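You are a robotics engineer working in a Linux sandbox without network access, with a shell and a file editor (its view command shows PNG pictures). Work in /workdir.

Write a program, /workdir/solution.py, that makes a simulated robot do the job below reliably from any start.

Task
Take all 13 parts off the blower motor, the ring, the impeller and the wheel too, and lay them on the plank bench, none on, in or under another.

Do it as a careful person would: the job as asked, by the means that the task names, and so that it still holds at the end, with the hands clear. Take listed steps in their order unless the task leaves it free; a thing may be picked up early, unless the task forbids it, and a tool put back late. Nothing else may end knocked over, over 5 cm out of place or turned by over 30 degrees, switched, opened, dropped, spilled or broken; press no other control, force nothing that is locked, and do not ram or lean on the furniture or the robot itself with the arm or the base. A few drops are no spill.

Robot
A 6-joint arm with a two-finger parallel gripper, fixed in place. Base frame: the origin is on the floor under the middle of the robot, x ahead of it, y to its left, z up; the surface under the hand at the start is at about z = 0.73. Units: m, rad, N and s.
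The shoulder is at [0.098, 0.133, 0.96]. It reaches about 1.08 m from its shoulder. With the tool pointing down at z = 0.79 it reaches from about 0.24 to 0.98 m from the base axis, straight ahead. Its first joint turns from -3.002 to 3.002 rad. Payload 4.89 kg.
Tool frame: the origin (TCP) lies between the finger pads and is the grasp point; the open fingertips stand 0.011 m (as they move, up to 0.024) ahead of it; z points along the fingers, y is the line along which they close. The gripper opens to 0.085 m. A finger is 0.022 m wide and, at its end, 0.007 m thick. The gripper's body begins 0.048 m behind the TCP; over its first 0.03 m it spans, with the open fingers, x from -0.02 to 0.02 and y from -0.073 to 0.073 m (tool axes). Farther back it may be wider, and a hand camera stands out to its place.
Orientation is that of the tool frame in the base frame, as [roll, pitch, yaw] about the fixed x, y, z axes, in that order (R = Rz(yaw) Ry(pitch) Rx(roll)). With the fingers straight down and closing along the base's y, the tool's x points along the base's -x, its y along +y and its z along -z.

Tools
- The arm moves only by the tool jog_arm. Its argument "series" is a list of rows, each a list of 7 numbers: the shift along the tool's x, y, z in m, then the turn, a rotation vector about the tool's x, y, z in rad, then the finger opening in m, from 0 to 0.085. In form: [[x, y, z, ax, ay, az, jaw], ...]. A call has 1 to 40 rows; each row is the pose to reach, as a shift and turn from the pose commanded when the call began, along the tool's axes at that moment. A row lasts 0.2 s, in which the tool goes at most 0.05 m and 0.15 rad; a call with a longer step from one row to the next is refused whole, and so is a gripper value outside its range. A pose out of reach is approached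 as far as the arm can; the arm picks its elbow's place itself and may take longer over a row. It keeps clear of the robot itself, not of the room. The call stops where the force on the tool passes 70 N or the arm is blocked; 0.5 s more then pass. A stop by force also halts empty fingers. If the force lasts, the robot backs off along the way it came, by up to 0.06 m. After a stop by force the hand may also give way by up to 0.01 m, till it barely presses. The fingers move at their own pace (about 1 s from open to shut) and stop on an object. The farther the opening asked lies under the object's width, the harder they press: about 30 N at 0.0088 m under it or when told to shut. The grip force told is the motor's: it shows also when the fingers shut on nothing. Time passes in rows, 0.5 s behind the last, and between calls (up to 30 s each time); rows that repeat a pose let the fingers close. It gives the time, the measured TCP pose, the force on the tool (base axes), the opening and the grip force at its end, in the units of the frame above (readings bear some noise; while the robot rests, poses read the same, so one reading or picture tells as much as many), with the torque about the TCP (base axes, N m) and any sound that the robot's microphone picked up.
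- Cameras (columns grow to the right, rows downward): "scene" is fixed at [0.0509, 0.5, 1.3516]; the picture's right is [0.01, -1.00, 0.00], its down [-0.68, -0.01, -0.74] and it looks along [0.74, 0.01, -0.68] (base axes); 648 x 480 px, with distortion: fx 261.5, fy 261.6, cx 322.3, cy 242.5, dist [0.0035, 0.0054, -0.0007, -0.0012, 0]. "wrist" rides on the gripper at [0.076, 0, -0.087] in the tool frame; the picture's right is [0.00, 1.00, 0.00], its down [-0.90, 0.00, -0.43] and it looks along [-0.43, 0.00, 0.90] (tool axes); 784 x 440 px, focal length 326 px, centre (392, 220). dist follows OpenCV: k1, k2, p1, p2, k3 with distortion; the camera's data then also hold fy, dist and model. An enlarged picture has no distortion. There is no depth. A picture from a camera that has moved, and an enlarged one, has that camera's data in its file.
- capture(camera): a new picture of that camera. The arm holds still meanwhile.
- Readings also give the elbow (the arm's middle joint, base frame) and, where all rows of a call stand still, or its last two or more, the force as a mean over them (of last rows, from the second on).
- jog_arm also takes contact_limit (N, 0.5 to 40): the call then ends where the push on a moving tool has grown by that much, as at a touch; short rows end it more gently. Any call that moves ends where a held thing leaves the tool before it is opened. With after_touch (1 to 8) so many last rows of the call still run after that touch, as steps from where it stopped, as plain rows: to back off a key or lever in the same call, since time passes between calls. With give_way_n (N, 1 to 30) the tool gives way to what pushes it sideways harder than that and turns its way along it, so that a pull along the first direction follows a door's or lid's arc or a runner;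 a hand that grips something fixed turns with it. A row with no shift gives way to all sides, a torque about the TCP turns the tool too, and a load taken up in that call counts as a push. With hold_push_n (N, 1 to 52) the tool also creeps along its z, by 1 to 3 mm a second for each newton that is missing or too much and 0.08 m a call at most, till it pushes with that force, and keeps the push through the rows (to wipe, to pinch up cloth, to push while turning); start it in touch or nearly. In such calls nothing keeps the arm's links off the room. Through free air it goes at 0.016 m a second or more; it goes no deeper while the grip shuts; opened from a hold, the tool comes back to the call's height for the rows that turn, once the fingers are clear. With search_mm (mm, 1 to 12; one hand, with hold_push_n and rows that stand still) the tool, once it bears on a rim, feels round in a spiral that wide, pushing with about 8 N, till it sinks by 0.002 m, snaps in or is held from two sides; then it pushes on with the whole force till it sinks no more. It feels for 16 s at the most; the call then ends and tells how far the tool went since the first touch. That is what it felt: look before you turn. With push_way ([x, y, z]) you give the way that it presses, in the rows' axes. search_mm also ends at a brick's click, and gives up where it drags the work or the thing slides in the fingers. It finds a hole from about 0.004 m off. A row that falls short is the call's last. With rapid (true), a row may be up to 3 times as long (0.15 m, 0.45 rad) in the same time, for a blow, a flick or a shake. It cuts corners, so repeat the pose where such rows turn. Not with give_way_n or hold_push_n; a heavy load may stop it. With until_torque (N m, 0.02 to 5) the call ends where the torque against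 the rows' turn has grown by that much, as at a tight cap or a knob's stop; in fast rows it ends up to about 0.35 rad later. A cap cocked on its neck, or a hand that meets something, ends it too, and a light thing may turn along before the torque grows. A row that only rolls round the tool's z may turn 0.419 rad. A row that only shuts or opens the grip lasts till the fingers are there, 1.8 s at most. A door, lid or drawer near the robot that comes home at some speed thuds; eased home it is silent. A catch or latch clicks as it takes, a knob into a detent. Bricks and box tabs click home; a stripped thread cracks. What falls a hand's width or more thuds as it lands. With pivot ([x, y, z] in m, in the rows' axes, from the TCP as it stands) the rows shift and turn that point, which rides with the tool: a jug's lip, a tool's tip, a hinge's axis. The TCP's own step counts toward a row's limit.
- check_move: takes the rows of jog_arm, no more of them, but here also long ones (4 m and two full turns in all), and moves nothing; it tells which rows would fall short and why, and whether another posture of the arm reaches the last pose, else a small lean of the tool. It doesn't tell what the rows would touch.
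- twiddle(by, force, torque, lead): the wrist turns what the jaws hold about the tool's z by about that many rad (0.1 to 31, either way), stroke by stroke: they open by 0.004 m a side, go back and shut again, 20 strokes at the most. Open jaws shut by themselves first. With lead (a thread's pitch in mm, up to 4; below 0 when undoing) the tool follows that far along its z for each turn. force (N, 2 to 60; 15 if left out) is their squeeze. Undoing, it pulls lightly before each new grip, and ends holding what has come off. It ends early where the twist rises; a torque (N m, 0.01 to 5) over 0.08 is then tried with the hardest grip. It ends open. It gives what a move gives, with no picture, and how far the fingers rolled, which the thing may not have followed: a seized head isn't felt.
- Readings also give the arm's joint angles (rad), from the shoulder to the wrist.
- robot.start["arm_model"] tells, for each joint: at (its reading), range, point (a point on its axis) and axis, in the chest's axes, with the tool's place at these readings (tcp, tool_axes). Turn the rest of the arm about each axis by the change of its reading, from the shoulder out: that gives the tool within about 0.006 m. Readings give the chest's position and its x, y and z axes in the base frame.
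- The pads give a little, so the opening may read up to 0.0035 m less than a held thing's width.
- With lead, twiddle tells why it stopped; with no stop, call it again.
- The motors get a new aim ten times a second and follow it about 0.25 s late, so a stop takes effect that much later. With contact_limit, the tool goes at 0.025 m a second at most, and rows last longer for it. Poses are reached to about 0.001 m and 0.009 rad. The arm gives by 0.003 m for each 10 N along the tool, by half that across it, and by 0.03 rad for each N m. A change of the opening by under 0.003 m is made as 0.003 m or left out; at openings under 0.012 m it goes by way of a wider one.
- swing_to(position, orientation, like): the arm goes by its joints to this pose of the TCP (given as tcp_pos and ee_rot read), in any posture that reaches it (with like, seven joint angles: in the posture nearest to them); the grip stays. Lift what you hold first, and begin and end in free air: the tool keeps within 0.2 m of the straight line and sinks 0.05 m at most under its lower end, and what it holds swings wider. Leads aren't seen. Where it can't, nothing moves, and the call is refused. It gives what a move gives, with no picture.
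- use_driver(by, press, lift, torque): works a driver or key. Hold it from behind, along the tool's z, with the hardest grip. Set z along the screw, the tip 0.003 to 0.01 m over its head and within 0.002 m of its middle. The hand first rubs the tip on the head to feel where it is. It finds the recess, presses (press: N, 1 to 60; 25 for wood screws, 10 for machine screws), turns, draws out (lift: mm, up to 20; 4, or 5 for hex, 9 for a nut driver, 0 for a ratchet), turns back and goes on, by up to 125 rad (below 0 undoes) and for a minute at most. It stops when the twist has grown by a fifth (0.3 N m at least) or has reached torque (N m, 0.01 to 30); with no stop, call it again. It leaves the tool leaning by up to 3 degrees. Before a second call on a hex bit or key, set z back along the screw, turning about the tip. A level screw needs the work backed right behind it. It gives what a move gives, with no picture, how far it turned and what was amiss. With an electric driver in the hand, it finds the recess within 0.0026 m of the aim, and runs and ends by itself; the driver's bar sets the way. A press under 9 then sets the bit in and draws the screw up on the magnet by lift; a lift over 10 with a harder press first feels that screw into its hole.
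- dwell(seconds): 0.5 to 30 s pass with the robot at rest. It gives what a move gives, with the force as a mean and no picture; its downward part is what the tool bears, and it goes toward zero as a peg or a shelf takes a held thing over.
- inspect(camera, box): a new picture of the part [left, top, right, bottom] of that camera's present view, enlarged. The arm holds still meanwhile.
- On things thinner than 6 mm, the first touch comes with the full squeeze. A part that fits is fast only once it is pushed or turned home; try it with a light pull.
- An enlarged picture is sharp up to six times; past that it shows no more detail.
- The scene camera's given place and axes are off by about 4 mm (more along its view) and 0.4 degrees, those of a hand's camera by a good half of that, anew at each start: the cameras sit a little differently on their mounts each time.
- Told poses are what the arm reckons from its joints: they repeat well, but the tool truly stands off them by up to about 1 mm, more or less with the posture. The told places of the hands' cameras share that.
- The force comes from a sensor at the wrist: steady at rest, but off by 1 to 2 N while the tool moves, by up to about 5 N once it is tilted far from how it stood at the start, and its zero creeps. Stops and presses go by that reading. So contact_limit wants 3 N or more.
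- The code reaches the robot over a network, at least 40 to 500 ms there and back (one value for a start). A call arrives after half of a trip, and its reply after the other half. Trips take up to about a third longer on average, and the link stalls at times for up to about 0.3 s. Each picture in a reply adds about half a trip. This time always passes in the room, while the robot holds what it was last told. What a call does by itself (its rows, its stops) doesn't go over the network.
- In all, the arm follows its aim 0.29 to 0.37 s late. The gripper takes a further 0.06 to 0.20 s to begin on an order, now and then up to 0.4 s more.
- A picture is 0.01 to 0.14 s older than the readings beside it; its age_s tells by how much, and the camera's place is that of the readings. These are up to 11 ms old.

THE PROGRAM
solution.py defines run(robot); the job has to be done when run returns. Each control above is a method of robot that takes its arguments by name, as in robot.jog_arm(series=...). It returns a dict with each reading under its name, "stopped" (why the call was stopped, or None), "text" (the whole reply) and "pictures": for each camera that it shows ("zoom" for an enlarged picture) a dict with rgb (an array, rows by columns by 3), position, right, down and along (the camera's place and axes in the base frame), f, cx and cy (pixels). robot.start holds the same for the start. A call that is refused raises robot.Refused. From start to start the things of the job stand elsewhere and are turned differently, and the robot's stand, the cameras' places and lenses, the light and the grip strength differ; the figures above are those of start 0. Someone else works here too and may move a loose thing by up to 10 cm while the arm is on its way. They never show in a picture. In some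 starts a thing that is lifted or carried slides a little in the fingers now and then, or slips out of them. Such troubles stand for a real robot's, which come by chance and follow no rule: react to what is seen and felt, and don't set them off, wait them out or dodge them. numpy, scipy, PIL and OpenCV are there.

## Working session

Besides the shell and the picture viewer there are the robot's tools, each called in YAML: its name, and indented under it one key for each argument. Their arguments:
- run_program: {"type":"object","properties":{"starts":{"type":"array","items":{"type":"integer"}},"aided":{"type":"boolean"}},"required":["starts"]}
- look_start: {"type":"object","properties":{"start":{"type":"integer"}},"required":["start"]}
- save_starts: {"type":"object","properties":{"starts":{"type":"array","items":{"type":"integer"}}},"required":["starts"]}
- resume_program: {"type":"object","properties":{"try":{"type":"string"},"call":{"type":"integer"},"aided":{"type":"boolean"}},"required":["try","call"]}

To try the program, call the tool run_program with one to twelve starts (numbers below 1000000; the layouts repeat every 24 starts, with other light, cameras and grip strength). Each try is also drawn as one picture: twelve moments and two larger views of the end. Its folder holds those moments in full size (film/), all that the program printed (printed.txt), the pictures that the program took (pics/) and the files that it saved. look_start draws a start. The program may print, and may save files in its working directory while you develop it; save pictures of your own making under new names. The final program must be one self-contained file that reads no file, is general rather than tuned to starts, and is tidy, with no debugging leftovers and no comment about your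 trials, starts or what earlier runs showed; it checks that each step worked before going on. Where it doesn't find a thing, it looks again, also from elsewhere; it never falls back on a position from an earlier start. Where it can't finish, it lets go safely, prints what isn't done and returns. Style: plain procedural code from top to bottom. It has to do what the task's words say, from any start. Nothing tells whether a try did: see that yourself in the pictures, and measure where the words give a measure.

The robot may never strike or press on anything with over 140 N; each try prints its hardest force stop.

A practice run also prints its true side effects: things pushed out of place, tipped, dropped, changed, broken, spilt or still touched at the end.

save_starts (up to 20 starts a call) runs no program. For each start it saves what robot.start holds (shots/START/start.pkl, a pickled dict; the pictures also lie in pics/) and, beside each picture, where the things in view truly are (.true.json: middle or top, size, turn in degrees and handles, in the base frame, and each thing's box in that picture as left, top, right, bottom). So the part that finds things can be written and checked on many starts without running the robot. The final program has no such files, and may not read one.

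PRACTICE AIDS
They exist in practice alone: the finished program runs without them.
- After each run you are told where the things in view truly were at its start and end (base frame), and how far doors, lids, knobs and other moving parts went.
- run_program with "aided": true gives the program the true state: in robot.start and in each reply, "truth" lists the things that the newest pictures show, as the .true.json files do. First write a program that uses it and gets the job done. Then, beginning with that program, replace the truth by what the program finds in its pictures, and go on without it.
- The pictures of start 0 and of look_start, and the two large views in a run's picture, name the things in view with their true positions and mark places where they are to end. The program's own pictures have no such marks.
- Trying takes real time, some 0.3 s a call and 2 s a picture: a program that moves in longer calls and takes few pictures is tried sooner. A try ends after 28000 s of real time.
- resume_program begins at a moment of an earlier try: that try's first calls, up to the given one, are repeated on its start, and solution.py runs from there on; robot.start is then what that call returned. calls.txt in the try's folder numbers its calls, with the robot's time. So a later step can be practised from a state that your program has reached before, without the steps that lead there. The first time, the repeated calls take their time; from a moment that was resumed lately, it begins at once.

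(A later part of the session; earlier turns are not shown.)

run_program:
  starts: [14,9,3,4]

```text
start 14: the program ran to its end; ended at 809 s after 212 calls; force stops 0; side effects: none; picture: runs/016_start14/film.png
truly, at the start (base frame, m): plank bench top [0.7, 0.06, 0.73], turned -90.0 degrees; burnt wire ring middle [0.73, 0.55, 0.777], turned -90.0 degrees; round stator middle [0.73, 0.55, 0.805], turned -90.0 degrees; aluminium end bell middle [0.73, 0.55, 0.841], turned -90.0 degrees; black impeller middle [0.73, 0.55, 0.872], turned -90.0 degrees; rusty belt wheel middle [0.73, 0.55, 0.887], turned -90.0 degrees; old white capacitor middle [0.696, 0.612, 0.787], turned -90.0 degrees; beige connector block middle [0.694, 0.488, 0.776], turned -90.0 degrees
truly, at the end (base frame, m): 
), (55, [[-332, -323], [-215, -186], [11, 15]])]
  loose [-0.2161  0.0003  0.0239] yaw -1.56 w 0.0629 op 0.0789 worth 0.0100 drop 0.024 clear 0.050
  spot ([-0.33, 0.081], 1.58, False)
442 take_hold True [-0.2165  0.0008  0.024 ] 0.0612 [-0.2 -0.2  0.6]
  449 stop [-0.182   0.0204  0.0904] 0.0612 [0.4 0.5 0.4]  OOR 
449 carry False [-0.182   0.0204  0.0904] 0.0612 [0.4 0.5 0.4]
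  spot ([-0.33, -0.069], 1.58, False)
  455 stop [-0.1354 -0.0029  0.0897] 0.0612 [-0.2 -0.2  0.6]  OOR 
455 carry False [-0.1354 -0.0029  0.0897] 0.0612 [-0.2 -0.2  0.6]
  spot ([-0.22, -0.19], 0.01, False)
  472 stop [-0.2204 -0.1901  0.0241] 0.0612 [-0.8  0.4  0.8] touch  
480 tidy_bench True [-0.1685 -0.0363  0.4498] 0.0853 [-0.4  0.1  0.3]
== copper wire ring
  spot ([-0.09, -0.27], 1.57, True)
494 take_hold True [-0.0004  0.0004  0.1208] 0.0524 [-0.3  0.4  3.3]
  509 stop [-0.0901 -0.2699  0.0257] 0.0524 [-0.2  0.3  1.1] touch  
== shaft bearing
  spot ([-0.19, -0.28], 1.57, False)
531 take_hold True [-1.100e-03 -1.000e-04  1.272e-01] 0.022 [ 0.2 -1.   1.4]
  548 stop [-0.1898 -0.2797  0.0244] 0.022 [0.1 0.3 1.8] touch  
== rotor
  spot ([-0.2, 0.01], 0.0, True)
568 take_hold True [-7.200e-03 -1.000e-04  1.376e-01] 0.0076 [-0.1 -0.5  1.5]
  583 stop [-0.2002  0.0101  0.025 ] 0.0076 [-0.3  0.  -0.3] touch  
== stator
  spot ([-0.261, -0.33], 1.57, False)
606 take_hold True [-0.0002  0.0002  0.0838] 0.058 [0.5 0.2 1.6]
  622 stop [-0.2605 -0.33    0.0289] 0.058 [-0.5  0.2 -1.3] touch  
== burnt wire ring
  spot ([-0.141, -0.35], 1.57, False)
649 take_hold True [0.0001 0.0004 0.064 ] 0.0464 [-0.6 -0.3  0.9]
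  664 stop [-0.1397 -0.35    0.0231] 0.0464 [ 0.4 -0.2  1.4] touch  
== bronze sleeve
  spot ([-0.35, -0.269], 1.57, False)
689 take_hold True [-0.0005  0.0001  0.0735] 0.018 [-0.2  1.   1.7]
  704 stop [-0.3502 -0.2691  0.0323] 0.018 [0.4 0.5 2.1] touch  
== capacitor
  spot ([-0.24, 0.19], -0.9, False)
728 take_hold True [-0.0336  0.0617  0.0771] 0.0256 [-1.2 -1.   1.6]
  743 stop [-0.2393  0.1903  0.0418] 0.0256 [-0.1  0.2  1.6] touch  
== connector block
  spot ([-0.051, -0.37], 1.57, False)
768 take_hold True [-0.0362 -0.0619  0.0685] 0.018 [-0.4 -0.9  1.4]
  783 stop [-0.0506 -0.3693  0.0334] 0.018 [-0.5  0.5  1.8] touch  
  808 scan3 [(383, [[-41, 11], [-217, -118], [4, 11]])]
808 clear_motor (True, True) [-0.0684  0.0314  0.2491] 0.0853 [-0.3  0.   0.8]
808 tidy_bench True [-0.0684  0.0314  0.2491] 0.0853 [-0.3  0.   0.8]
All 13 parts lie apart on the bench.
END 808.1

start 9: the program ran to its end; ended at 890 s after 274 calls; force stops 0; side effects: none; picture: runs/016_start9/film.png
truly, at the start (base frame, m): plank bench top [0.65, -0.19, 0.73], turned -90.0 degrees; burnt wire ring middle [0.68, 0.3, 0.777], turned -90.0 degrees; round stator middle [0.68, 0.3, 0.805], turned -90.0 degrees; aluminium end bell middle [0.68, 0.3, 0.841], turned -90.0 degrees; bell screw middle [0.68, 0.26, 0.842], turned -90.0 degrees; black impeller middle [0.68, 0.3, 0.872], turned -90.0 degrees; rusty belt wheel middle [0.68, 0.3, 0.887], turned -90.0 degrees; old white capacitor middle [0.646, 0.362, 0.787], turned -90.0 degrees; beige connector block middle [0.644, 0.238, 0.776], turned -90.0 degrees; cross screwdriver middle [0.641, -0.022, 0.745], turned 78.0 degrees
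truly, at the end (base frame, m): plank bench top [0.65, -0.19, 0.73], turned -90.0 degrees; bronze sleeve middle [0.65, 0.63, 0.74], turned -90.0 degrees; burnt wire ring middle [0.391, 0.63, 0.736], turned -90.0 degrees; round stator middle [0.51, 0.081, 0.75], turned -90.0 degrees; cage rotor middle [0.472, 0.274, 0.746], turned -125.0 degrees; shaft bearing middle [0.551, 0.302, 0.733], turned -66.0 degrees; aluminium end bell middle [0.38, 0.16, 0.746], turned -89.0 degrees; copper wire ring middle [0.49, -0.04, 0.736], turned -90.0 degrees; bell screw middle [0.4, 0.55, 0.738], turned 104.0 degrees; bell screw middle [0.35, 0.511, 0.738], turned 102.0 degrees; black impeller middle [0.419, 0.039, 0.737], turned -90.0 degrees; rusty belt wheel middle [0.561, 0.009, 0.738], turned -90.0 degrees; old white capacitor middle [0.551, 0.671, 0.752], turned -90.0 degrees; beige connector block middle [0.482, 0.67, 0.741], turned -90.0 degrees
y False [-0.1372  0.0172  0.0908] 0.022 [-0.3  0.3 -0.3]
  spot ([-0.31, 0.07], -0.07, True)
  593 stop [-0.1338  0.01    0.0909] 0.022 [-0.3  0.2 -0.3]  OOR 
593 carry False [-0.1338  0.01    0.0909] 0.022 [-0.3  0.2 -0.3]
  605 stop [-0.134   0.0101  0.025 ] 0.022 [-0.2 -0.2  0. ] touch  
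  TRANSFER FAILED arrived True fallen [(38, [-0.304, -0.097]), (772, [-0.168, 0.307]), (35, [-0.17, -0.241]), (114, [-0.131, 0.013])]
  628 scan4 [(1109, [[-216, -100], [284, 315], [15, 31]]), (80, [[-284, -276], [246, 255], [10, 15]])]
  loose [-0.1578  0.2988  0.0255] yaw -0.01 w 0.0094 op 0.0254 worth 0.0132 drop 0.025 clear 0.050
  spot ([-0.15, 0.16], 1.56, False)
651 take_hold True [-0.1573  0.2986  0.0252] 0.01 [-0.1  0.4  0.5]
  658 stop [-1.293e-01  1.000e-04  9.180e-02] 0.0 [-0.4  0.3 -0.1] LEFT  
658 carry False [-1.293e-01  1.000e-04  9.180e-02] 0.0 [-0.4  0.3 -0.1]
  TRANSFER FAILED arrived True fallen [(38, [-0.304, -0.097]), (35, [-0.17, -0.241]), (984, [-0.119, 0.034])]
  678 scan5 [(917, [[-169, -56], [-9, 40], [5, 40]])]
  loose [-0.1322  0.027   0.0225] yaw 1.00 w 0.0505 op 0.0665 worth 0.0066 drop 0.022 clear 0.050
  spot ([-0.23, -0.01], 0.22, False)
699 take_hold True [-0.132   0.0272  0.0228] 0.0452 [0.6 0.1 0.6]
  713 stop [-0.2295 -0.0092  0.0258] 0.0424 [ 0.3 -0.3 -1.6] touch  
721 tidy_bench True [-1.329e-01 -2.000e-04  4.490e-01] 0.0848 [-0.1  0.3 -0.5]
== burnt wire ring
  spot ([-0.29, 0.33], 1.57, False)
738 take_hold True [-0.0004  0.0002  0.0641] 0.0464 [ 0.  -0.4  0.6]
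  753 stop [-0.289   0.3306  0.0232] 0.0464 [0.  0.4 1.1] touch  
== bronze sleeve
  spot ([-0.03, 0.33], 1.57, False)
776 take_hold True [0.0004 0.0001 0.0739] 0.018 [-0.2 -0.1  0.8]
  791 stop [-0.0298  0.3302  0.0329] 0.018 [ 0.3 -0.1  1.2] touch  
== capacitor
  spot ([-0.13, 0.37], -0.9, False)
814 take_hold True [-0.034   0.0619  0.0768] 0.0256 [-0.2 -0.6  0.6]
  829 stop [-0.1293  0.3705  0.0414] 0.0256 [ 0.3 -0.1  1.1] touch  
== connector block
  spot ([-0.2, 0.37], 1.57, False)
853 take_hold True [-0.0365 -0.0615  0.0684] 0.018 [-0.2 -0.3  0.6]
  868 stop [-0.1984  0.3705  0.0333] 0.018 [-0.1  0.1  1. ] touch  
  890 scan6 [(78, [[-129, -117], [-7, 11], [4, 9]]), (47, [[62, 63], [-68, -26], [12, 16]]), (37, [[-171, -158], [-192, -187], [5, 11]])]
890 clear_motor (True, False) [-0.0457  0.0529  0.2495] 0.0848 [-0.4 -0.9  0.6]
890 tidy_bench True [-0.0457  0.0529  0.2495] 0.0848 [-0.4 -0.9  0.6]
Not done: a loose part still lies on or against the motor.
END 889.5

start 3: the program ran to its end; ended at 1007 s after 314 calls; force stops 0; side effects: none; picture: runs/016_start3/film.png
truly, at the start (base frame, m): plank bench top [0.65, -0.04, 0.73], turned -90.0 degrees; burnt wire ring middle [0.68, 0.45, 0.777], turned -90.0 degrees; round stator middle [0.68, 0.45, 0.805], turned -90.0 degrees; aluminium end bell middle [0.68, 0.45, 0.841], turned -90.0 degrees; black impeller middle [0.68, 0.45, 0.872], turned -90.0 degrees; rusty belt wheel middle [0.68, 0.45, 0.887], turned -90.0 degrees; old white capacitor middle [0.646, 0.512, 0.787], turned -90.0 degrees; beige connector block middle [0.644, 0.388, 0.776], turned -90.0 degrees; cross screwdriver middle [0.634, 0.146, 0.745], turned 114.0 degrees
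truly, at the end (base frame, m): plank bench top [0.65, -0.04, 0.73], turned -90.0 degrees; bronze sleeve middle [0.449, 0.52, 0.74], turned 180.0 degrees; burnt wire ring middle [0.35, 0.15, 0.736], turned -90.0 degrees; round stator middle [0.6, 0.661, 0.75], turned -90.0 degrees; cage rotor middle [0.37, 0.382, 0.746], turned -176.0 degrees; shaft bearing middle [0.479, 0.22, 0.733], turned -90.0 degrees; aluminium end bell middle [0.42, 0.79, 0.746], turned -13.0 degrees; copper wire ring middle [0.449, 0.11, 0.736], turned -90.0 degrees; bell screw middle [0.569, 0.729, 0.738], turned 75.0 degrees; bell screw middle [0.42, 0.19, 0.738], turned 120.0 degrees; black impeller middle [0.539, 0.16, 0.737], turned -90.0 degrees; old white capacitor middle [0.571, 0.08, 0.752], turned -90.0 degrees; beige connector block middle [0.43, 0.27, 0.741], turned -90.0 degrees; cross screwdriver middle [0.634, 0.146, 0.745], turned 114.0 degrees
  0.0346  0.0197] 0.0619 [0.6 0.2 1.2] touch  
  TRANSFER FAILED arrived True fallen [(46, [-0.325, -0.044]), (54, [-0.229, -0.363]), (1509, [-0.135, 0.045])]
  724 scan6 [(1475, [[-187, -97], [4, 66], [14, 31]]), (724, [[-109, -51], [180, 226], [4, 43]])]
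  loose [-0.1413  0.0351  0.0193] yaw -0.65 w 0.0630 op 0.0790 worth 0.0091 drop 0.019 clear 0.050
  spot None
  TRANSFER FAILED arrived True fallen [(156, [-0.315, -0.044]), (54, [-0.229, -0.363]), (1484, [-0.135, 0.045])]
  750 scan7 [(1470, [[-187, -97], [5, 66], [15, 32]]), (797, [[-110, -52], [180, 230], [4, 41]])]
  loose [-0.142   0.0356  0.0185] yaw 0.75 w 0.0661 op 0.0821 worth 0.0099 drop 0.018 clear 0.050
  spot ([-0.262, 0.339], 0.75, False)
773 take_hold True [-0.1413  0.0362  0.0193] 0.0616 [0.6 0.3 3.2]
  789 stop [-0.2608  0.339   0.0195] 0.0616 [-0.2  1.   1.5] touch  
798 tidy_bench True [-1.329e-01  1.000e-04  4.502e-01] 0.0851 [0.  0.6 1. ]
== burnt wire ring
  spot ([-0.329, -0.302], 1.57, False)
815 take_hold True [0.001  0.0004 0.0644] 0.0464 [-0.3  0.6  1.2]
  830 stop [-0.328  -0.302   0.0232] 0.0464 [-0.5  0.9  1.2] touch  
== bronze sleeve
  spot ([-0.23, 0.069], -0.0, True)
854 take_hold True [0.0003 0.0004 0.0745] 0.018 [-0.1  0.5  0.7]
  865 stop [-0.2303  0.0687  0.0336] 0.018 [-0.2  0.3  0.9] touch  
== capacitor
  spot ([-0.108, -0.371], -0.9, False)
886 take_hold True [-0.0341  0.0623  0.0771] 0.0256 [-1.5 -0.5  1.6]
  901 stop [-0.1066 -0.3703  0.0417] 0.0256 [-0.2  0.7  1.1] touch  
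== connector block
  spot ([-0.249, -0.181], 1.57, False)
927 take_hold True [-0.0357 -0.0617  0.0698] 0.018 [0.8 0.6 3.1]
  941 stop [-0.2487 -0.1814  0.0348] 0.018 [0.  0.8 1.9] touch  
  964 scan8 [(500, [[-108, -48], [179, 227], [5, 46]]), (172, [[63, 63], [-71, 21], [8, 12]]), (36, [[-23, -17], [54, 62], [47, 48]]), (27, [[-89, -84], [-215, -208], [4, 8]])]
  loose [-0.0204  0.057   0.0685] yaw -0.60 w 0.0095 op 0.0255 worth 0.0069 drop 0.033 clear 0.110
  spot ([-0.33, 0.048], -0.6, False)
986 take_hold False [-0.0207  0.0572  0.0694] 0.0 [0.2 1.3 3.5]
  TRANSFER FAILED arrived True fallen []
  1006 scan9 [(328, [[-98, -51], [178, 220], [5, 42]]), (66, [[-94, -74], [219, 230], [4, 9]]), (55, [[-89, -80], [-220, -210], [4, 8]]), (23, [[62, 63], [-37, -7], [12, 15]])]
1006 clear_motor (True, False) [-0.0543  0.0441  0.2496] 0.0851 [-0.1  0.5 -0.1]
1006 tidy_bench True [-0.0543  0.0441  0.2496] 0.0851 [-0.1  0.5 -0.1]
Not done: a loose part still lies on or against the motor.
END 1006.0

start 4: the program ran to its end; ended at 714 s after 241 calls; force stops 0; side effects: none; picture: runs/016_start4/film.png
truly, at the start (base frame, m): plank bench top [0.7, -0.09, 0.73], turned -90.0 degrees; burnt wire ring middle [0.73, 0.4, 0.777], turned -90.0 degrees; round stator middle [0.73, 0.4, 0.805], turned -90.0 degrees; aluminium end bell middle [0.73, 0.4, 0.841], turned -90.0 degrees; bell screw middle [0.73, 0.361, 0.842], turned -90.0 degrees; black impeller middle [0.73, 0.4, 0.872], turned -90.0 degrees; rusty belt wheel middle [0.73, 0.4, 0.887], turned -90.0 degrees; old white capacitor middle [0.696, 0.462, 0.787], turned -90.0 degrees; beige connector block middle [0.694, 0.338, 0.776], turned -90.0 degrees; cross screwdriver middle [0.739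, 0.153, 0.745], turned 102.0 degrees
truly, at the end (base frame, m): plank bench top [0.7, -0.09, 0.73], turned -90.0 degrees; bronze sleeve middle [0.41, 0.45, 0.74], turned -90.0 degrees; burnt wire ring middle [0.56, 0.6, 0.736], turned -90.0 degrees; round stator middle [0.67, 0.63, 0.75], turned -135.0 degrees; cage rotor middle [0.559, 0.231, 0.746], turned -89.0 degrees; shaft bearing middle [0.67, 0.15, 0.733], turned -91.0 degrees; aluminium end bell middle [0.429, 0.551, 0.746], turned -90.0 degrees; copper wire ring middle [0.411, 0.27, 0.736], turned -90.0 degrees; bell screw middle [0.61, 0.69, 0.738], turned 79.0 degrees; bell screw middle [0.411, 0.181, 0.738], turned 118.0 degrees; black impeller middle [0.51, 0.12, 0.737], turned 180.0 degrees; rusty belt wheel middle [0.6, 0.11, 0.738], turned -90.0 degrees; old white capacitor middle [0.41, 0.361, 0.752], turned -90.0 degrees; beige connector block middle [0.49, 0.319, 0.741], turned -90.0 degrees; cross screwdriver middle [0.739, 0.153, 0.745], turned 102.0 degrees
 461 stop [-0.2658  0.2636  0.1796] 0.0765 [ 1.1  2.8 -0.1]  OOR 
  462 stop [-0.2677  0.2617  0.1962] 0.0765 [1.4 2.5 0.5]  OOR 
  TRANSFER FAILED arrived False fallen [(66, [-0.314, 0.247]), (43, [-0.232, 0.315])]
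  463 stop [-0.2684  0.2607  0.2072] 0.0853 [1.1 3.3 0.1]  OOR 
  464 stop [-0.2695  0.2601  0.2177] 0.0853 [0.6 2.7 0.3]  OOR 
  473 scan2 []
  spot ([-0.061, 0.23], 0.78, True)
489 take_hold True [0.0004 0.     0.0846] 0.0581 [-0.3 -0.1  0. ]
  498 stop [-0.061   0.2296  0.0296] 0.0581 [ 0.1  0.1 -2.5] touch  
  TRANSFER FAILED arrived True fallen [(629, [-0.303, 0.265]), (160, [-0.302, 0.19])]
  516 scan3 [(273, [[-83, -38], [199, 220], [5, 44]]), (215, [[-13, 2], [-207, -147], [5, 12]]), (100, [[62, 63], [-69, -17], [16, 20]])]
516 clear_motor (True, False) [-0.0505  0.0478  0.2498] 0.0853 [-0.9 -0.8 -0.4]
  526 scan4 [(1396, [[-332, -274], [104, 197], [16, 31]]), (879, [[-348, -232], [245, 277], [14, 31]])]
  loose [-0.2899  0.2624  0.0255] yaw 0.01 w 0.0095 op 0.0255 worth 0.0147 drop 0.025 clear 0.056
  spot ([-0.169, -0.171], 0.01, True)
547 take_hold True [-0.2892  0.2623  0.0258] 0.0099 [-0.2  0.  -0.2]
  559 stop [-0.1691 -0.1702  0.0259] 0.0099 [-0.1 -0.1 -2.2] touch  
  578 scan5 [(1391, [[-332, -273], [106, 196], [14, 31]])]
578 tidy_bench True [-0.3592  0.2302  0.2489] 0.0847 [-0.8 -0.8 -0.8]
== burnt wire ring
  spot ([-0.171, 0.199], 1.57, True)
595 take_hold True [0.0007 0.0004 0.0639] 0.0462 [-0.4  0.1 -0.1]
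  605 stop [-0.1713  0.1995  0.023 ] 0.0462 [-0.4  0.4  0.7] touch  
== bronze sleeve
  spot ([-0.32, 0.049], 1.57, True)
627 take_hold True [0.0003 0.0001 0.0732] 0.018 [-0.8  0.2  0.4]
  636 stop [-0.32    0.0491  0.0322] 0.018 [-0.5 -0.3  0.3] touch  
== capacitor
  spot ([-0.32, -0.041], -0.9, True)
656 take_hold True [-0.0342  0.0614  0.0767] 0.0255 [-2.2 -1.9 -0.1]
  665 stop [-0.3201 -0.0409  0.0413] 0.0255 [-0.5 -0.1 -0.1] touch  
== connector block
  spot ([-0.24, -0.081], 1.57, True)
687 take_hold True [-0.0359 -0.0612  0.069 ] 0.018 [ 0.2 -0.4 -0.3]
  695 stop [-0.2397 -0.0811  0.034 ] 0.018 [-0.2  0.   0.1] touch  
  714 scan6 [(342, [[-84, -36], [197, 225], [4, 41]]), (186, [[-12, 1], [-207, -148], [4, 8]]), (167, [[-148, -112], [-171, -161], [11, 18]]), (123, [[63, 64], [-71, 10], [12, 17]])]
714 clear_motor (True, False) [-0.0506  0.0479  0.2492] 0.0853 [-0.1 -0.7 -1.1]
714 tidy_bench True [-0.0506  0.0479  0.2492] 0.0853 [-0.1 -0.7 -1.1]
Not done: a loose part still lies on or against the motor.
END 714.0
```

```bash
cd /workdir; cut -c1-230 runs/016_start14/printed.txt | head -60; echo; cut -c1-230 runs/016_start9/printed.txt | head -90
```

```text
  22 stop [0.7293 0.5511 0.9207] 0.0 [-0.5  0.4  1.6] touch  
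22 find_motor True [0.7293 0.5511 0.9207] 0.0 [-0.5  0.4  1.6]
== belt wheel
  spot ([-0.34, -0.199], 1.57, True)
40 take_hold True [-0.0006 -0.0002  0.1741] 0.034 [-0.7 -0.2  1.9]
  52 stop [-0.3404 -0.199   0.0251] 0.034 [-0.6 -0.7  0.8] touch  
== impeller
  spot ([-0.34, 0.201], 1.57, True)
74 take_hold True [-0.0008 -0.0003  0.1524] 0.056 [-0.1 -1.   0.7]
  86 stop [-0.3396  0.1997  0.0206] 0.056 [-0.1 -0.6  2.5] touch  
== right bell screw
  spot ([-0.29, -0.249], 1.57, True)
  114 stop [ 1.000e-04 -3.980e-02  1.419e-01] 0.0108 [-1.4 -0.4  0.2] touch  
  194 stop [ 1.000e-04 -3.980e-02  1.414e-01] 0.0108 [-2.  -0.3  0.3] touch  
205 undo_screw True [ 0.     -0.0399  0.1471] 0.0104 [-0.8 -0.5  0.3]
  216 stop [-0.2903 -0.2497  0.0314] 0.0104 [0.  0.3 0.9] touch  
== left bell screw
  spot ([-0.27, 0.24], 1.57, True)
  244 stop [0.0009 0.0385 0.1416] 0.0108 [-0.6  0.1  1.1] touch  
  322 stop [-0.      0.0391  0.1417] 0.0104 [-2.8 -0.4  0.8] touch  
334 undo_screw True [0.0003 0.039  0.1473] 0.0108 [-1.1 -0.4  0.4]
  345 stop [-0.2692  0.2398  0.0317] 0.0108 [-0.5 -0.4  1.5] touch  
== end bell
  spot ([-0.33, 0.081], 1.57, True)
369 take_hold True [0.00e+00 1.00e-04 1.21e-01] 0.062 [-0.8 -0.1  1.2]
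  376 stop [-0.1299 -0.      0.1331] 0.0324 [-0.3  0.5  0.8] LEFT  THUD
376 carry False [-0.1299 -0.      0.1331] 0.0324 [-0.3  0.5  0.8]
  TRANSFER FAILED arrived True fallen [(1695, [-0.206, 0.007])]
  401 scan1 [(440, [[-41, 11], [-217, -116], [5, 15]]), (62, [[62, 62], [-61, -33], [24, 26]])]
401 clear_motor (True, False) [-0.0681  0.0318  0.2498] 0.0853 [ 0.3 -0.4 -0.3]
  416 scan2 [(1214, [[-247, -185], [-46, 46], [9, 32]]), (292, [[-333, -313], [178, 225], [5, 13]]), (55, [[-332, -323], [-215, -186], [11, 15]])]
  loose [-0.2161  0.0003  0.0239] yaw -1.56 w 0.0629 op 0.0789 worth 0.0100 drop 0.024 clear 0.050
  spot ([-0.33, 0.081], 1.58, False)
442 take_hold True [-0.2165  0.0008  0.024 ] 0.0612 [-0.2 -0.2  0.6]
  449 stop [-0.182   0.0204  0.0904] 0.0612 [0.4 0.5 0.4]  OOR 
449 carry False [-0.182   0.0204  0.0904] 0.0612 [0.4 0.5 0.4]
  spot ([-0.33, -0.069], 1.58, False)
  455 stop [-0.1354 -0.0029  0.0897] 0.0612 [-0.2 -0.2  0.6]  OOR 
455 carry False [-0.1354 -0.0029  0.0897] 0.0612 [-0.2 -0.2  0.6]
  spot ([-0.22, -0.19], 0.01, False)
  472 stop [-0.2204 -0.1901  0.0241] 0.0612 [-0.8  0.4  0.8] touch  
480 tidy_bench True [-0.1685 -0.0363  0.4498] 0.0853 [-0.4  0.1  0.3]
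== copper wire ring
  spot ([-0.09, -0.27], 1.57, True)
494 take_hold True [-0.0004  0.0004  0.1208] 0.0524 [-0.3  0.4  3.3]
  509 stop [-0.0901 -0.2699  0.0257] 0.0524 [-0.2  0.3  1.1] touch  
== shaft bearing
  spot ([-0.19, -0.28], 1.57, False)
531 take_hold True [-1.100e-03 -1.000e-04  1.272e-01] 0.022 [ 0.2 -1.   1.4]
  548 stop [-0.1898 -0.2797  0.0244] 0.022 [0.1 0.3 1.8] touch  
== rotor
  spot ([-0.2, 0.01], 0.0, True)
568 take_hold True [-7.200e-03 -1.000e-04  1.376e-01] 0.0076 [-0.1 -0.5  1.5]
  583 stop [-0.2002  0.0101  0.025 ] 0.0076 [-0.3  0.  -0.3] touch  
== stator
  spot ([-0.261, -0.33], 1.57, False)
606 take_hold True [-0.0002  0.0002  0.0838] 0.058 [0.5 0.2 1.6]
  622 stop [-0.2605 -0.33    0.0289] 0.058 [-0.5  0.2 -1.3] touch  
== burnt wire ring
  spot ([-0.141, -0.35], 1.57, False)

  20 stop [0.6802 0.3009 0.9207] 0.0 [-0.1 -0.2  0.3] touch  
20 find_motor True [0.6802 0.3009 0.9207] 0.0 [-0.1 -0.2  0.3]
== belt wheel
  spot ([-0.12, -0.29], 1.57, True)
36 take_hold True [-0.0003  0.0006  0.1742] 0.034 [-0.3  0.   0.4]
  37 stop [-0.0003  0.0005  0.1752] 0.034 [-0.6 -0.1 -0.3] touch  
  51 stop [-0.1198 -0.2903  0.025 ] 0.034 [-0.2  0.2  0.7] touch  
== impeller
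  spot ([-0.26, -0.26], 1.57, True)
71 take_hold True [-0.0005  0.0004  0.152 ] 0.056 [0.1 0.4 0.1]
  72 stop [-0.0009  0.0006  0.1529] 0.056 [-1.2 -0.1  4. ] touch  
  86 stop [-0.2598 -0.2605  0.0206] 0.056 [0.  0.5 0.4] touch  
== right bell screw
  spot ([-0.33, 0.21], 1.57, True)
  112 stop [-0.0011 -0.0388  0.1411] 0.0108 [-1.5  1.1 -0.3] touch  
  188 stop [-0.0004 -0.0399  0.1411] 0.0108 [ 2.6 -0.8 -0.2] touch  
199 undo_screw True [-0.0005 -0.0398  0.1468] 0.0104 [-0.4  0.2 -0.6]
  210 stop [-0.3297  0.2106  0.0313] 0.0104 [-0.2  0.6  0.5] touch  
== left bell screw
  spot ([-0.28, 0.25], 1.57, True)
  236 stop [-0.0006  0.0398  0.1413] 0.0108 [-3.9  2.  -0.4] touch  
  312 stop [-0.0008  0.0396  0.1415] 0.0108 [-0.3  0.2 -0.1] touch  
323 undo_screw True [-0.0007  0.0393  0.1476] 0.0104 [ 0.1  0.4 -0.5]
  334 stop [-0.28    0.25    0.0317] 0.0104 [0.2 0.4 0.3] touch  
== end bell
  spot ([-0.3, -0.14], 1.57, True)
355 take_hold True [-0.0006 -0.0004  0.1211] 0.062 [0.  0.3 0.9]
  368 stop [-0.3005 -0.1399  0.0261] 0.062 [0.  0.3 0.6] touch  
== copper wire ring
  spot ([-0.19, -0.34], 1.57, True)
390 take_hold True [ 0.0003 -0.0003  0.12  ] 0.0524 [0.  0.  0.2]
  404 stop [-0.1904 -0.34    0.0249] 0.0524 [0.  0.2 1.1] touch  
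== shaft bearing
  spot ([-0.33, 0.15], 1.57, True)
424 take_hold True [-1.000e-04  4.000e-04  1.268e-01] 0.022 [-0.7 -0.1  0.3]
  437 stop [-0.3301  0.1503  0.0245] 0.022 [-0.2  0.3  0.2] touch  
== rotor
  spot ([-0.13, 0.29], 0.0, True)
456 take_hold True [-0.0064 -0.0007  0.1369] 0.0076 [-1.4 -0.6  1.2]
  470 stop [-0.1294  0.2903  0.0243] 0.0076 [-0.6  1.8  1.5] touch  
  474 stop [-0.1313  0.2883  0.0868] 0.022 [-0.4  2.4  0. ]  OOR 
  475 stop [-0.1329  0.2873  0.1108] 0.022 [-0.4  2.3  0. ]  OOR 
== stator
  spot ([-0.17, -0.22], 1.57, True)
  477 stop [-0.1336  0.2865  0.1307] 0.022 [-0.3  2.3  0. ]  OOR 
477 reach_down False [-0.1336  0.2865  0.1307] 0.022 [-0.3  2.3  0. ]
477 take_hold False [-0.1336  0.2865  0.1307] 0.022 [-0.3  2.3  0. ]
  480 stop [-0.1359  0.2849  0.1525] 0.0768 [-0.1  2.4 -0.2]  OOR 
  481 stop [-0.1372  0.2841  0.1716] 0.0768 [-0.2  2.4 -0.4]  OOR 
  TRANSFER FAILED arrived False fallen [(277, [-0.174, 0.312])]
  483 stop [-0.1388  0.2821  0.1902] 0.0768 [-0.5  2.6 -0.4]  OOR 
  485 stop [-0.141   0.2815  0.1999] 0.0852 [-0.3  2.3 -0.3]  OOR 
  486 stop [-0.1415  0.2806  0.2105] 0.0852 [-0.4  2.4  0.2]  OOR 
  488 stop [-0.1426  0.2795  0.2196] 0.0852 [-0.3  2.3  0.1]  OOR 
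  494 scan1 [(390, [[-230, -226], [244, 364], [4, 11]]), (137, [[-230, -227], [406, 483], [4, 6]]), (113, [[-230, -226], [149, 217], [4, 10]]), (93, [[-341, -316], [143, 160], [4, 14]]), (90, [[-284, -274], [246, 255], [12, 20]]),
  spot ([-0.17, -0.22], 1.57, False)
511 take_hold True [-0.0013 -0.001   0.0844] 0.058 [ 0.  -0.4  0.1]
  524 stop [-0.1708 -0.22    0.0297] 0.058 [ 0.3  0.1 -2.8] touch  
  TRANSFER FAILED arrived True fallen [(155, [-0.326, 0.153]), (38, [-0.304, -0.097]), (797, [-0.169, 0.307])]
  546 scan2 [(81, [[62, 64], [-67, -20], [11, 18]]), (62, [[-169, -151], [-195, -186], [5, 12]])]
546 clear_motor (True, False) [-0.0457  0.0534  0.2496] 0.0852 [-0.2 -0.4  0.5]
  558 scan3 [(266, [[-340, -318], [139, 161], [5, 8]]), (88, [[-284, -275], [246, 255], [9, 15]]), (77, [[-334, -325], [206, 216], [9, 14]]), (25, [[-443, -422], [81, 86], [20, 32]])]
  loose [-0.3285  0.15    0.0252] yaw 3.07 w 0.0224 op 0.0384 worth 0.0081 drop 0.025 clear 0.050
  spot ([-0.22, 0.2], -0.07, True)
576 take_hold True [-0.3287  0.1503  0.0249] 0.022 [0.1 0.  0.2]
  583 stop [-0.1402  0.0235  0.0502] 0.022 [ 0.4 -0.5 -0.4]  OOR 
583 carry False [-0.1402  0.0235  0.0502] 0.022 [ 0.4 -0.5 -0.4]
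  spot ([-0.07, 0.2], -0.07, True)
  589 stop [-0.1372  0.0172  0.0908] 0.022 [-0.3  0.3 -0.3]  OOR 
589 carry False [-0.1372  0.0172  0.0908] 0.022 [-0.3  0.3 -0.3]
  spot ([-0.31, 0.07], -0.07, True)
  593 stop [-0.1338  0.01    0.0909] 0.022 [-0.3  0.2 -0.3]  OOR 
593 carry False [-0.1338  0.01    0.0909] 0.022 [-0.3  0.2 -0.3]
  605 stop [-0.134   0.0101  0.025 ] 0.022 [-0.2 -0.2  0. ] touch  
  TRANSFER FAILED arrived True fallen [(38, [-0.304, -0.097]), (772, [-0.168, 0.307]), (35, [-0.17, -0.241]), (114, [-0.131, 0.013])]
  628 scan4 [(1109, [[-216, -100], [284, 315], [15, 31]]), (80, [[-284, -276], [246, 255], [10, 15]])]
  loose [-0.1578  0.2988  0.0255] yaw -0.01 w 0.0094 op 0.0254 worth 0.0132 drop 0.025 clear 0.050
  spot ([-0.15, 0.16], 1.56, False)
651 take_hold True [-0.1573  0.2986  0.0252] 0.01 [-0.1  0.4  0.5]
  658 stop [-1.293e-01  1.000e-04  9.180e-02] 0.0 [-0.4  0.3 -0.1] LEFT  
658 carry False [-1.293e-01  1.000e-04  9.180e-02] 0.0 [-0.4  0.3 -0.1]
  TRANSFER FAILED arrived True fallen [(38, [-0.304, -0.097]), (35, [-0.17, -0.241]), (984, [-0.119, 0.034])]
  678 scan5 [(917, [[-169, -56], [-9, 40], [5, 40]])]
  loose [-0.1322  0.027   0.0225] yaw 1.00 w 0.0505 op 0.0665 worth 0.0066 drop 0.022 clear 0.050
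  spot ([-0.23, -0.01], 0.22, False)
699 take_hold True [-0.132   0.0272  0.0228] 0.0452 [0.6 0.1 0.6]
  713 stop [-0.2295 -0.0092  0.0258] 0.0424 [ 0.3 -0.3 -1.6] touch  
721 tidy_bench True [-1.329e-01 -2.000e-04  4.490e-01] 0.0848 [-0.1  0.3 -0.5]
== burnt wire ring
  spot ([-0.29, 0.33], 1.57, False)
```

```bash
cd /workdir; cut -c1-230 runs/016_start3/printed.txt | head -110; echo; cut -c1-230 runs/016_start4/printed.txt | head -55
```

```text
  22 stop [0.6793 0.4501 0.9206] 0.0 [-0.3 -0.1  0.6] touch  
22 find_motor True [0.6793 0.4501 0.9206] 0.0 [-0.3 -0.1  0.6]
== belt wheel
  spot ([-0.329, -0.212], 1.57, True)
39 take_hold True [-0.      0.0003  0.1743] 0.034 [0.  0.3 0. ]
  50 stop [-0.3283 -0.2108  0.0252] 0.034 [0.  0.7 0. ] touch  
== impeller
  spot ([-0.139, -0.291], 1.57, True)
71 take_hold True [-1.000e-04 -2.000e-04  1.527e-01] 0.056 [-0.2  0.4  2.5]
  83 stop [-0.1389 -0.2906  0.0205] 0.056 [-0.1  0.1  0.5] touch  
== right bell screw
  spot ([-0.259, -0.261], 1.57, True)
  109 stop [ 0.001  -0.0396  0.1416] 0.0108 [-0.7 -0.2 -0.4] touch  
  186 stop [ 0.0008 -0.0394  0.1412] 0.0108 [-0.7 -0.7 -0.2] touch  
197 undo_screw True [ 0.0011 -0.0398  0.1475] 0.0108 [-0.2  0.1 -0.4]
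  208 stop [-0.2585 -0.2615  0.0316] 0.0108 [0.2 0.1 0.4] touch  
== left bell screw
  spot ([-0.111, 0.279], 0.78, True)
  235 stop [0.0006 0.0392 0.1413] 0.0108 [-0.5  0.4 -0.4] touch  
  312 stop [0.0004 0.0394 0.1411] 0.0108 [-0.7  0.   0. ] touch  
322 undo_screw True [0.0002 0.0395 0.1468] 0.0108 [-0.1  0.3 -0.3]
  333 stop [-0.1118  0.2786  0.0311] 0.0108 [-0.4  0.2  0.6] touch  
  TRANSFER FAILED arrived True fallen []
  356 scan1 [(73, [[63, 63], [-46, 8], [11, 13]]), (29, [[-89, -85], [-219, -212], [4, 7]])]
356 clear_motor (True, False) [-0.055   0.0436  0.2496] 0.0851 [-0.5  0.5 -0.1]
356 tidy_bench True [-0.055   0.0436  0.2496] 0.0851 [-0.5  0.5 -0.1]
== end bell
  spot ([-0.301, 0.149], 1.57, True)
371 take_hold True [0.0003 0.0003 0.1211] 0.0619 [0.1 0.9 0.5]
  384 stop [-0.301   0.148   0.0261] 0.0619 [-0.4  0.7  1. ] touch  
== copper wire ring
  spot ([-0.228, -0.341], 1.57, True)
407 take_hold True [0.0004 0.0006 0.1207] 0.0524 [-0.3  0.9  0.8]
  421 stop [-0.2282 -0.3408  0.0256] 0.0524 [-0.4  0.8  0.7] touch  
== shaft bearing
  spot ([-0.199, -0.231], 1.57, True)
442 take_hold True [3.000e-04 1.000e-04 1.269e-01] 0.022 [0.  0.7 0.8]
  454 stop [-0.1984 -0.2311  0.0246] 0.022 [0.2 0.9 0.8] touch  
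== rotor
  spot ([-0.261, 0.259], -0.0, True)
474 take_hold True [-0.0072  0.0003  0.1378] 0.0076 [-1.2  0.2 -0.9]
  488 stop [-0.2614  0.2593  0.0245] 0.0076 [-0.3  1.   1.7] touch  
  493 stop [-0.2629  0.2578  0.1534] 0.022 [0.5 1.2 1. ]  OOR 
  494 stop [-0.2643  0.2557  0.1724] 0.022 [0.1 1.  1.4]  OOR 
== stator
  spot ([-0.319, -0.121], 1.57, True)
  497 stop [-0.2655  0.2548  0.1912] 0.0848 [0.6 1.2 1. ]  OOR 
497 reach_down False [-0.2655  0.2548  0.1912] 0.0848 [0.6 1.2 1. ]
497 take_hold False [-0.2655  0.2548  0.1912] 0.0848 [0.6 1.2 1. ]
  499 stop [-0.2671  0.2528  0.2055] 0.076 [0.5 0.9 0.7]  OOR 
  500 stop [-0.2681  0.2511  0.2218] 0.076 [0.6 1.2 1.2]  OOR 
  TRANSFER FAILED arrived False fallen [(259, [-0.309, 0.286]), (118, [-0.302, 0.196]), (420, [-0.231, 0.321])]
  502 stop [-0.2618  0.2398  0.2304] 0.0848 [0.3 1.1 0.9]  OOR 
  515 scan2 []
  spot ([-0.081, 0.21], 1.57, True)
532 take_hold True [ 0.0004 -0.0002  0.0836] 0.058 [0.3 0.8 0.1]
  542 stop [-0.0808  0.21    0.0287] 0.058 [ 0.4  0.9 -2.1] touch  
  TRANSFER FAILED arrived True fallen [(743, [-0.303, 0.274]), (385, [-0.305, 0.183])]
  566 scan3 [(354, [[-108, -49], [178, 220], [4, 42]]), (154, [[62, 63], [-70, 13], [12, 19]]), (35, [[-88, -84], [-219, -210], [4, 7]])]
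566 clear_motor (True, False) [-0.0545  0.0441  0.2498] 0.0851 [-0.3  0.4 -0.2]
  579 scan4 [(1298, [[-339, -280], [107, 196], [12, 33]]), (936, [[-350, -235], [254, 280], [15, 33]])]
  loose [-0.2922  0.2672  0.0255] yaw 3.21 w 0.0105 op 0.0265 worth 0.0150 drop 0.025 clear 0.050
  spot ([-0.31, -0.071], 1.64, True)
  595 stop [-0.2919  0.268   0.0474] 0.0268 [0.  0.5 0.1] touch  
600 take_hold True [-0.2914  0.2685  0.0255] 0.0101 [0.4 0.9 0.9]
  614 stop [-0.3086 -0.0715  0.0255] 0.0101 [ 0.3  0.8 -1.4] touch  
  637 scan5 [(1420, [[-338, -280], [105, 197], [15, 32]]), (149, [[-329, -299], [-30, -11], [4, 19]])]
  loose [-0.3076  0.1493  0.0192] yaw 2.43 w 0.0632 op 0.0792 worth 0.0099 drop 0.019 clear 0.101
  spot ([-0.171, 0.139], -0.71, True)
657 take_hold True [-0.3072  0.1494  0.0193] 0.0619 [0.3 0.6 1.1]
  668 stop [-0.1475  0.0576  0.0438] 0.0619 [ 0.5  0.1 -0.1]  OOR 
668 carry False [-0.1475  0.0576  0.0438] 0.0619 [ 0.5  0.1 -0.1]
  spot ([-0.149, -0.151], 0.86, True)
  676 stop [-0.1452  0.0494  0.1362] 0.0619 [ 0.4  0.4 -0.4]  OOR 
676 carry False [-0.1452  0.0494  0.1362] 0.0619 [ 0.4  0.4 -0.4]
  spot ([-0.2, -0.031], -0.71, True)
  681 stop [-0.1415  0.0348  0.1378] 0.0619 [ 0.3  0.7 -0.4]  OOR 
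681 carry False [-0.1415  0.0348  0.1378] 0.0619 [ 0.3  0.7 -0.4]
  699 stop [-0.1415  0.0346  0.0197] 0.0619 [0.6 0.2 1.2] touch  
  TRANSFER FAILED arrived True fallen [(46, [-0.325, -0.044]), (54, [-0.229, -0.363]), (1509, [-0.135, 0.045])]
  724 scan6 [(1475, [[-187, -97], [4, 66], [14, 31]]), (724, [[-109, -51], [180, 226], [4, 43]])]
  loose [-0.1413  0.0351  0.0193] yaw -0.65 w 0.0630 op 0.0790 worth 0.0091 drop 0.019 clear 0.050
  spot None
  TRANSFER FAILED arrived True fallen [(156, [-0.315, -0.044]), (54, [-0.229, -0.363]), (1484, [-0.135, 0.045])]
  750 scan7 [(1470, [[-187, -97], [5, 66], [15, 32]]), (797, [[-110, -52], [180, 230], [4, 41]])]
  loose [-0.142   0.0356  0.0185] yaw 0.75 w 0.0661 op 0.0821 worth 0.0099 drop 0.018 clear 0.050
  spot ([-0.262, 0.339], 0.75, False)
773 take_hold True [-0.1413  0.0362  0.0193] 0.0616 [0.6 0.3 3.2]
  789 stop [-0.2608  0.339   0.0195] 0.0616 [-0.2  1.   1.5] touch  
798 tidy_bench True [-1.329e-01  1.000e-04  4.502e-01] 0.0851 [0.  0.6 1. ]
== burnt wire ring
  spot ([-0.329, -0.302], 1.57, False)
815 take_hold True [0.001  0.0004 0.0644] 0.0464 [-0.3  0.6  1.2]
  830 stop [-0.328  -0.302   0.0232] 0.0464 [-0.5  0.9  1.2] touch  
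== bronze sleeve
  spot ([-0.23, 0.069], -0.0, True)
854 take_hold True [0.0003 0.0004 0.0745] 0.018 [-0.1  0.5  0.7]
  865 stop [-0.2303  0.0687  0.0336] 0.018 [-0.2  0.3  0.9] touch  
== capacitor
  spot ([-0.108, -0.371], -0.9, False)
886 take_hold True [-0.0341  0.0623  0.0771] 0.0256 [-1.5 -0.5  1.6]
  901 stop [-0.1066 -0.3703  0.0417] 0.0256 [-0.2  0.7  1.1] touch  
== connector block
  spot ([-0.249, -0.181], 1.57, False)
927 take_hold True [-0.0357 -0.0617  0.0698] 0.018 [0.8 0.6 3.1]
  941 stop [-0.2487 -0.1814  0.0348] 0.018 [0.  0.8 1.9] touch  
  964 scan8 [(500, [[-108, -48], [179, 227], [5, 46]]), (172, [[63, 63], [-71, 21], [8, 12]]), (36, [[-23, -17], [54, 62], [47, 48]]), (27, [[-89, -84], [-215, -208], [4, 8]])]
  loose [-0.0204  0.057   0.0685] yaw -0.60 w 0.0095 op 0.0255 worth 0.0069 drop 0.033 clear 0.110
  spot ([-0.33, 0.048], -0.6, False)
986 take_hold False [-0.0207  0.0572  0.0694] 0.0 [0.2 1.3 3.5]

  18 stop [0.7304 0.4005 0.9211] 0.0 [0.  0.  0.5] touch  
18 find_motor True [0.7304 0.4005 0.9211] 0.0 [0.  0.  0.5]
== belt wheel
  spot ([-0.129, -0.29], 1.57, True)
33 take_hold True [0.     0.     0.1745] 0.034 [ 0.1 -0.3  0.3]
  44 stop [-0.129  -0.2902  0.0255] 0.034 [0.1 0.  0.8] touch  
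== impeller
  spot ([-0.219, -0.281], -0.0, True)
62 take_hold True [ 1.000e-04 -1.000e-04  1.514e-01] 0.0561 [-0.5 -0.3  0.4]
  74 stop [-0.2187 -0.2803  0.0204] 0.0561 [-0.2  0.1  1.3] touch  
== right bell screw
  spot ([-0.319, -0.221], 1.57, True)
  97 stop [-0.0009 -0.0389  0.1413] 0.0109 [ 0.3 -1.1  0.3] touch  
  173 stop [-0.0003 -0.0397  0.1412] 0.0109 [-0.3 -0.4  0. ] touch  
182 undo_screw True [-0.0004 -0.0395  0.1469] 0.0109 [-0.1  0.  -0.4]
  193 stop [-0.319  -0.221   0.0311] 0.0109 [ 0.1 -0.2  0.9] touch  
== left bell screw
  spot ([-0.121, 0.29], 0.78, True)
  217 stop [-0.001   0.0399  0.1411] 0.0109 [-2.  -0.5 -0.2] touch  
  292 stop [-0.0005  0.0392  0.1412] 0.0109 [-0.1 -0.3 -0.2] touch  
302 undo_screw True [-0.0005  0.0394  0.1471] 0.0109 [-0.1  0.  -0.4]
  313 stop [-0.1215  0.2889  0.0316] 0.0109 [-0.3 -0.1  0.5] touch  
  TRANSFER FAILED arrived True fallen []
  331 scan1 [(238, [[-13, 2], [-208, -147], [4, 9]]), (81, [[62, 64], [-70, -29], [12, 17]])]
331 clear_motor (True, False) [-0.051   0.0479  0.2497] 0.0853 [ 0.2 -0.6 -0.1]
331 tidy_bench True [-0.051   0.0479  0.2497] 0.0853 [ 0.2 -0.6 -0.1]
== end bell
  spot ([-0.3, 0.149], 1.57, True)
345 take_hold True [-1.000e-04 -3.000e-04  1.206e-01] 0.0619 [-0.2  0.2  1.5]
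  358 stop [-0.3005  0.1493  0.0254] 0.0619 [ 0.6 -0.3  0.4] touch  
== copper wire ring
  spot ([-0.32, -0.131], 1.57, True)
378 take_hold True [0.0002 0.0006 0.1205] 0.0524 [0.1 0.1 0.4]
  390 stop [-0.3189 -0.1306  0.0251] 0.0524 [ 0.4  0.1 -0.4] touch  
== shaft bearing
  spot ([-0.059, -0.25], 1.57, True)
409 take_hold True [2.000e-04 1.000e-04 1.277e-01] 0.0221 [-0.1  0.2  0.5]
  421 stop [-0.0592 -0.2502  0.0245] 0.0221 [-0.2  0.3  0.1] touch  
== rotor
  spot ([-0.261, 0.269], -0.0, True)
438 take_hold True [-0.0063 -0.0003  0.1377] 0.0075 [-2.  -1.2 -1.4]
  452 stop [-0.2603  0.2695  0.0244] 0.0075 [0.8 2.6 0. ] touch  
  456 stop [-0.2619  0.268   0.1203] 0.0221 [1.1 3.  0.2]  OOR 
  457 stop [-0.2634  0.2664  0.1445] 0.0221 [1.3 2.7 0.3]  OOR 
== stator
  spot ([-0.061, 0.23], 0.78, True)
  459 stop [-0.2653  0.265   0.1656] 0.0853 [0.6 2.1 0. ]  OOR 
459 reach_down False [-0.2653  0.265   0.1656] 0.0853 [0.6 2.1 0. ]
459 take_hold False [-0.2653  0.265   0.1656] 0.0853 [0.6 2.1 0. ]
  461 stop [-0.2658  0.2636  0.1796] 0.0765 [ 1.1  2.8 -0.1]  OOR 
  462 stop [-0.2677  0.2617  0.1962] 0.0765 [1.4 2.5 0.5]  OOR 
  TRANSFER FAILED arrived False fallen [(66, [-0.314, 0.247]), (43, [-0.232, 0.315])]
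  463 stop [-0.2684  0.2607  0.2072] 0.0853 [1.1 3.3 0.1]  OOR 
  464 stop [-0.2695  0.2601  0.2177] 0.0853 [0.6 2.7 0.3]  OOR 
  473 scan2 []
```

```bash
cd /workdir; grep -n -i "reach" runs/016_start4/calls.txt | head -5 | cut -c1-700; tail -3 runs/016_start4/calls.txt | cut -c1-400; ls runs/016_start4 runs/016_start4/film
```

```text
239 712.7 s inspect
240 714.0 s jog_arm
241 714.1 s inspect
runs/016_start4:
calls.txt
film
film.png
pics
printed.txt
scan1.npy
scan2.npy
scan3.npy
scan4.npy
scan5.npy
scan6.npy
solution.py

runs/016_start4/film:
00_0s.png
01_24s.png
02_52s.png
03_84s.png
04_122s.png
05_170s.png
06_229s.png
07_309s.png
08_387s.png
09_487s.png
10_605s.png
11_714s.png
```

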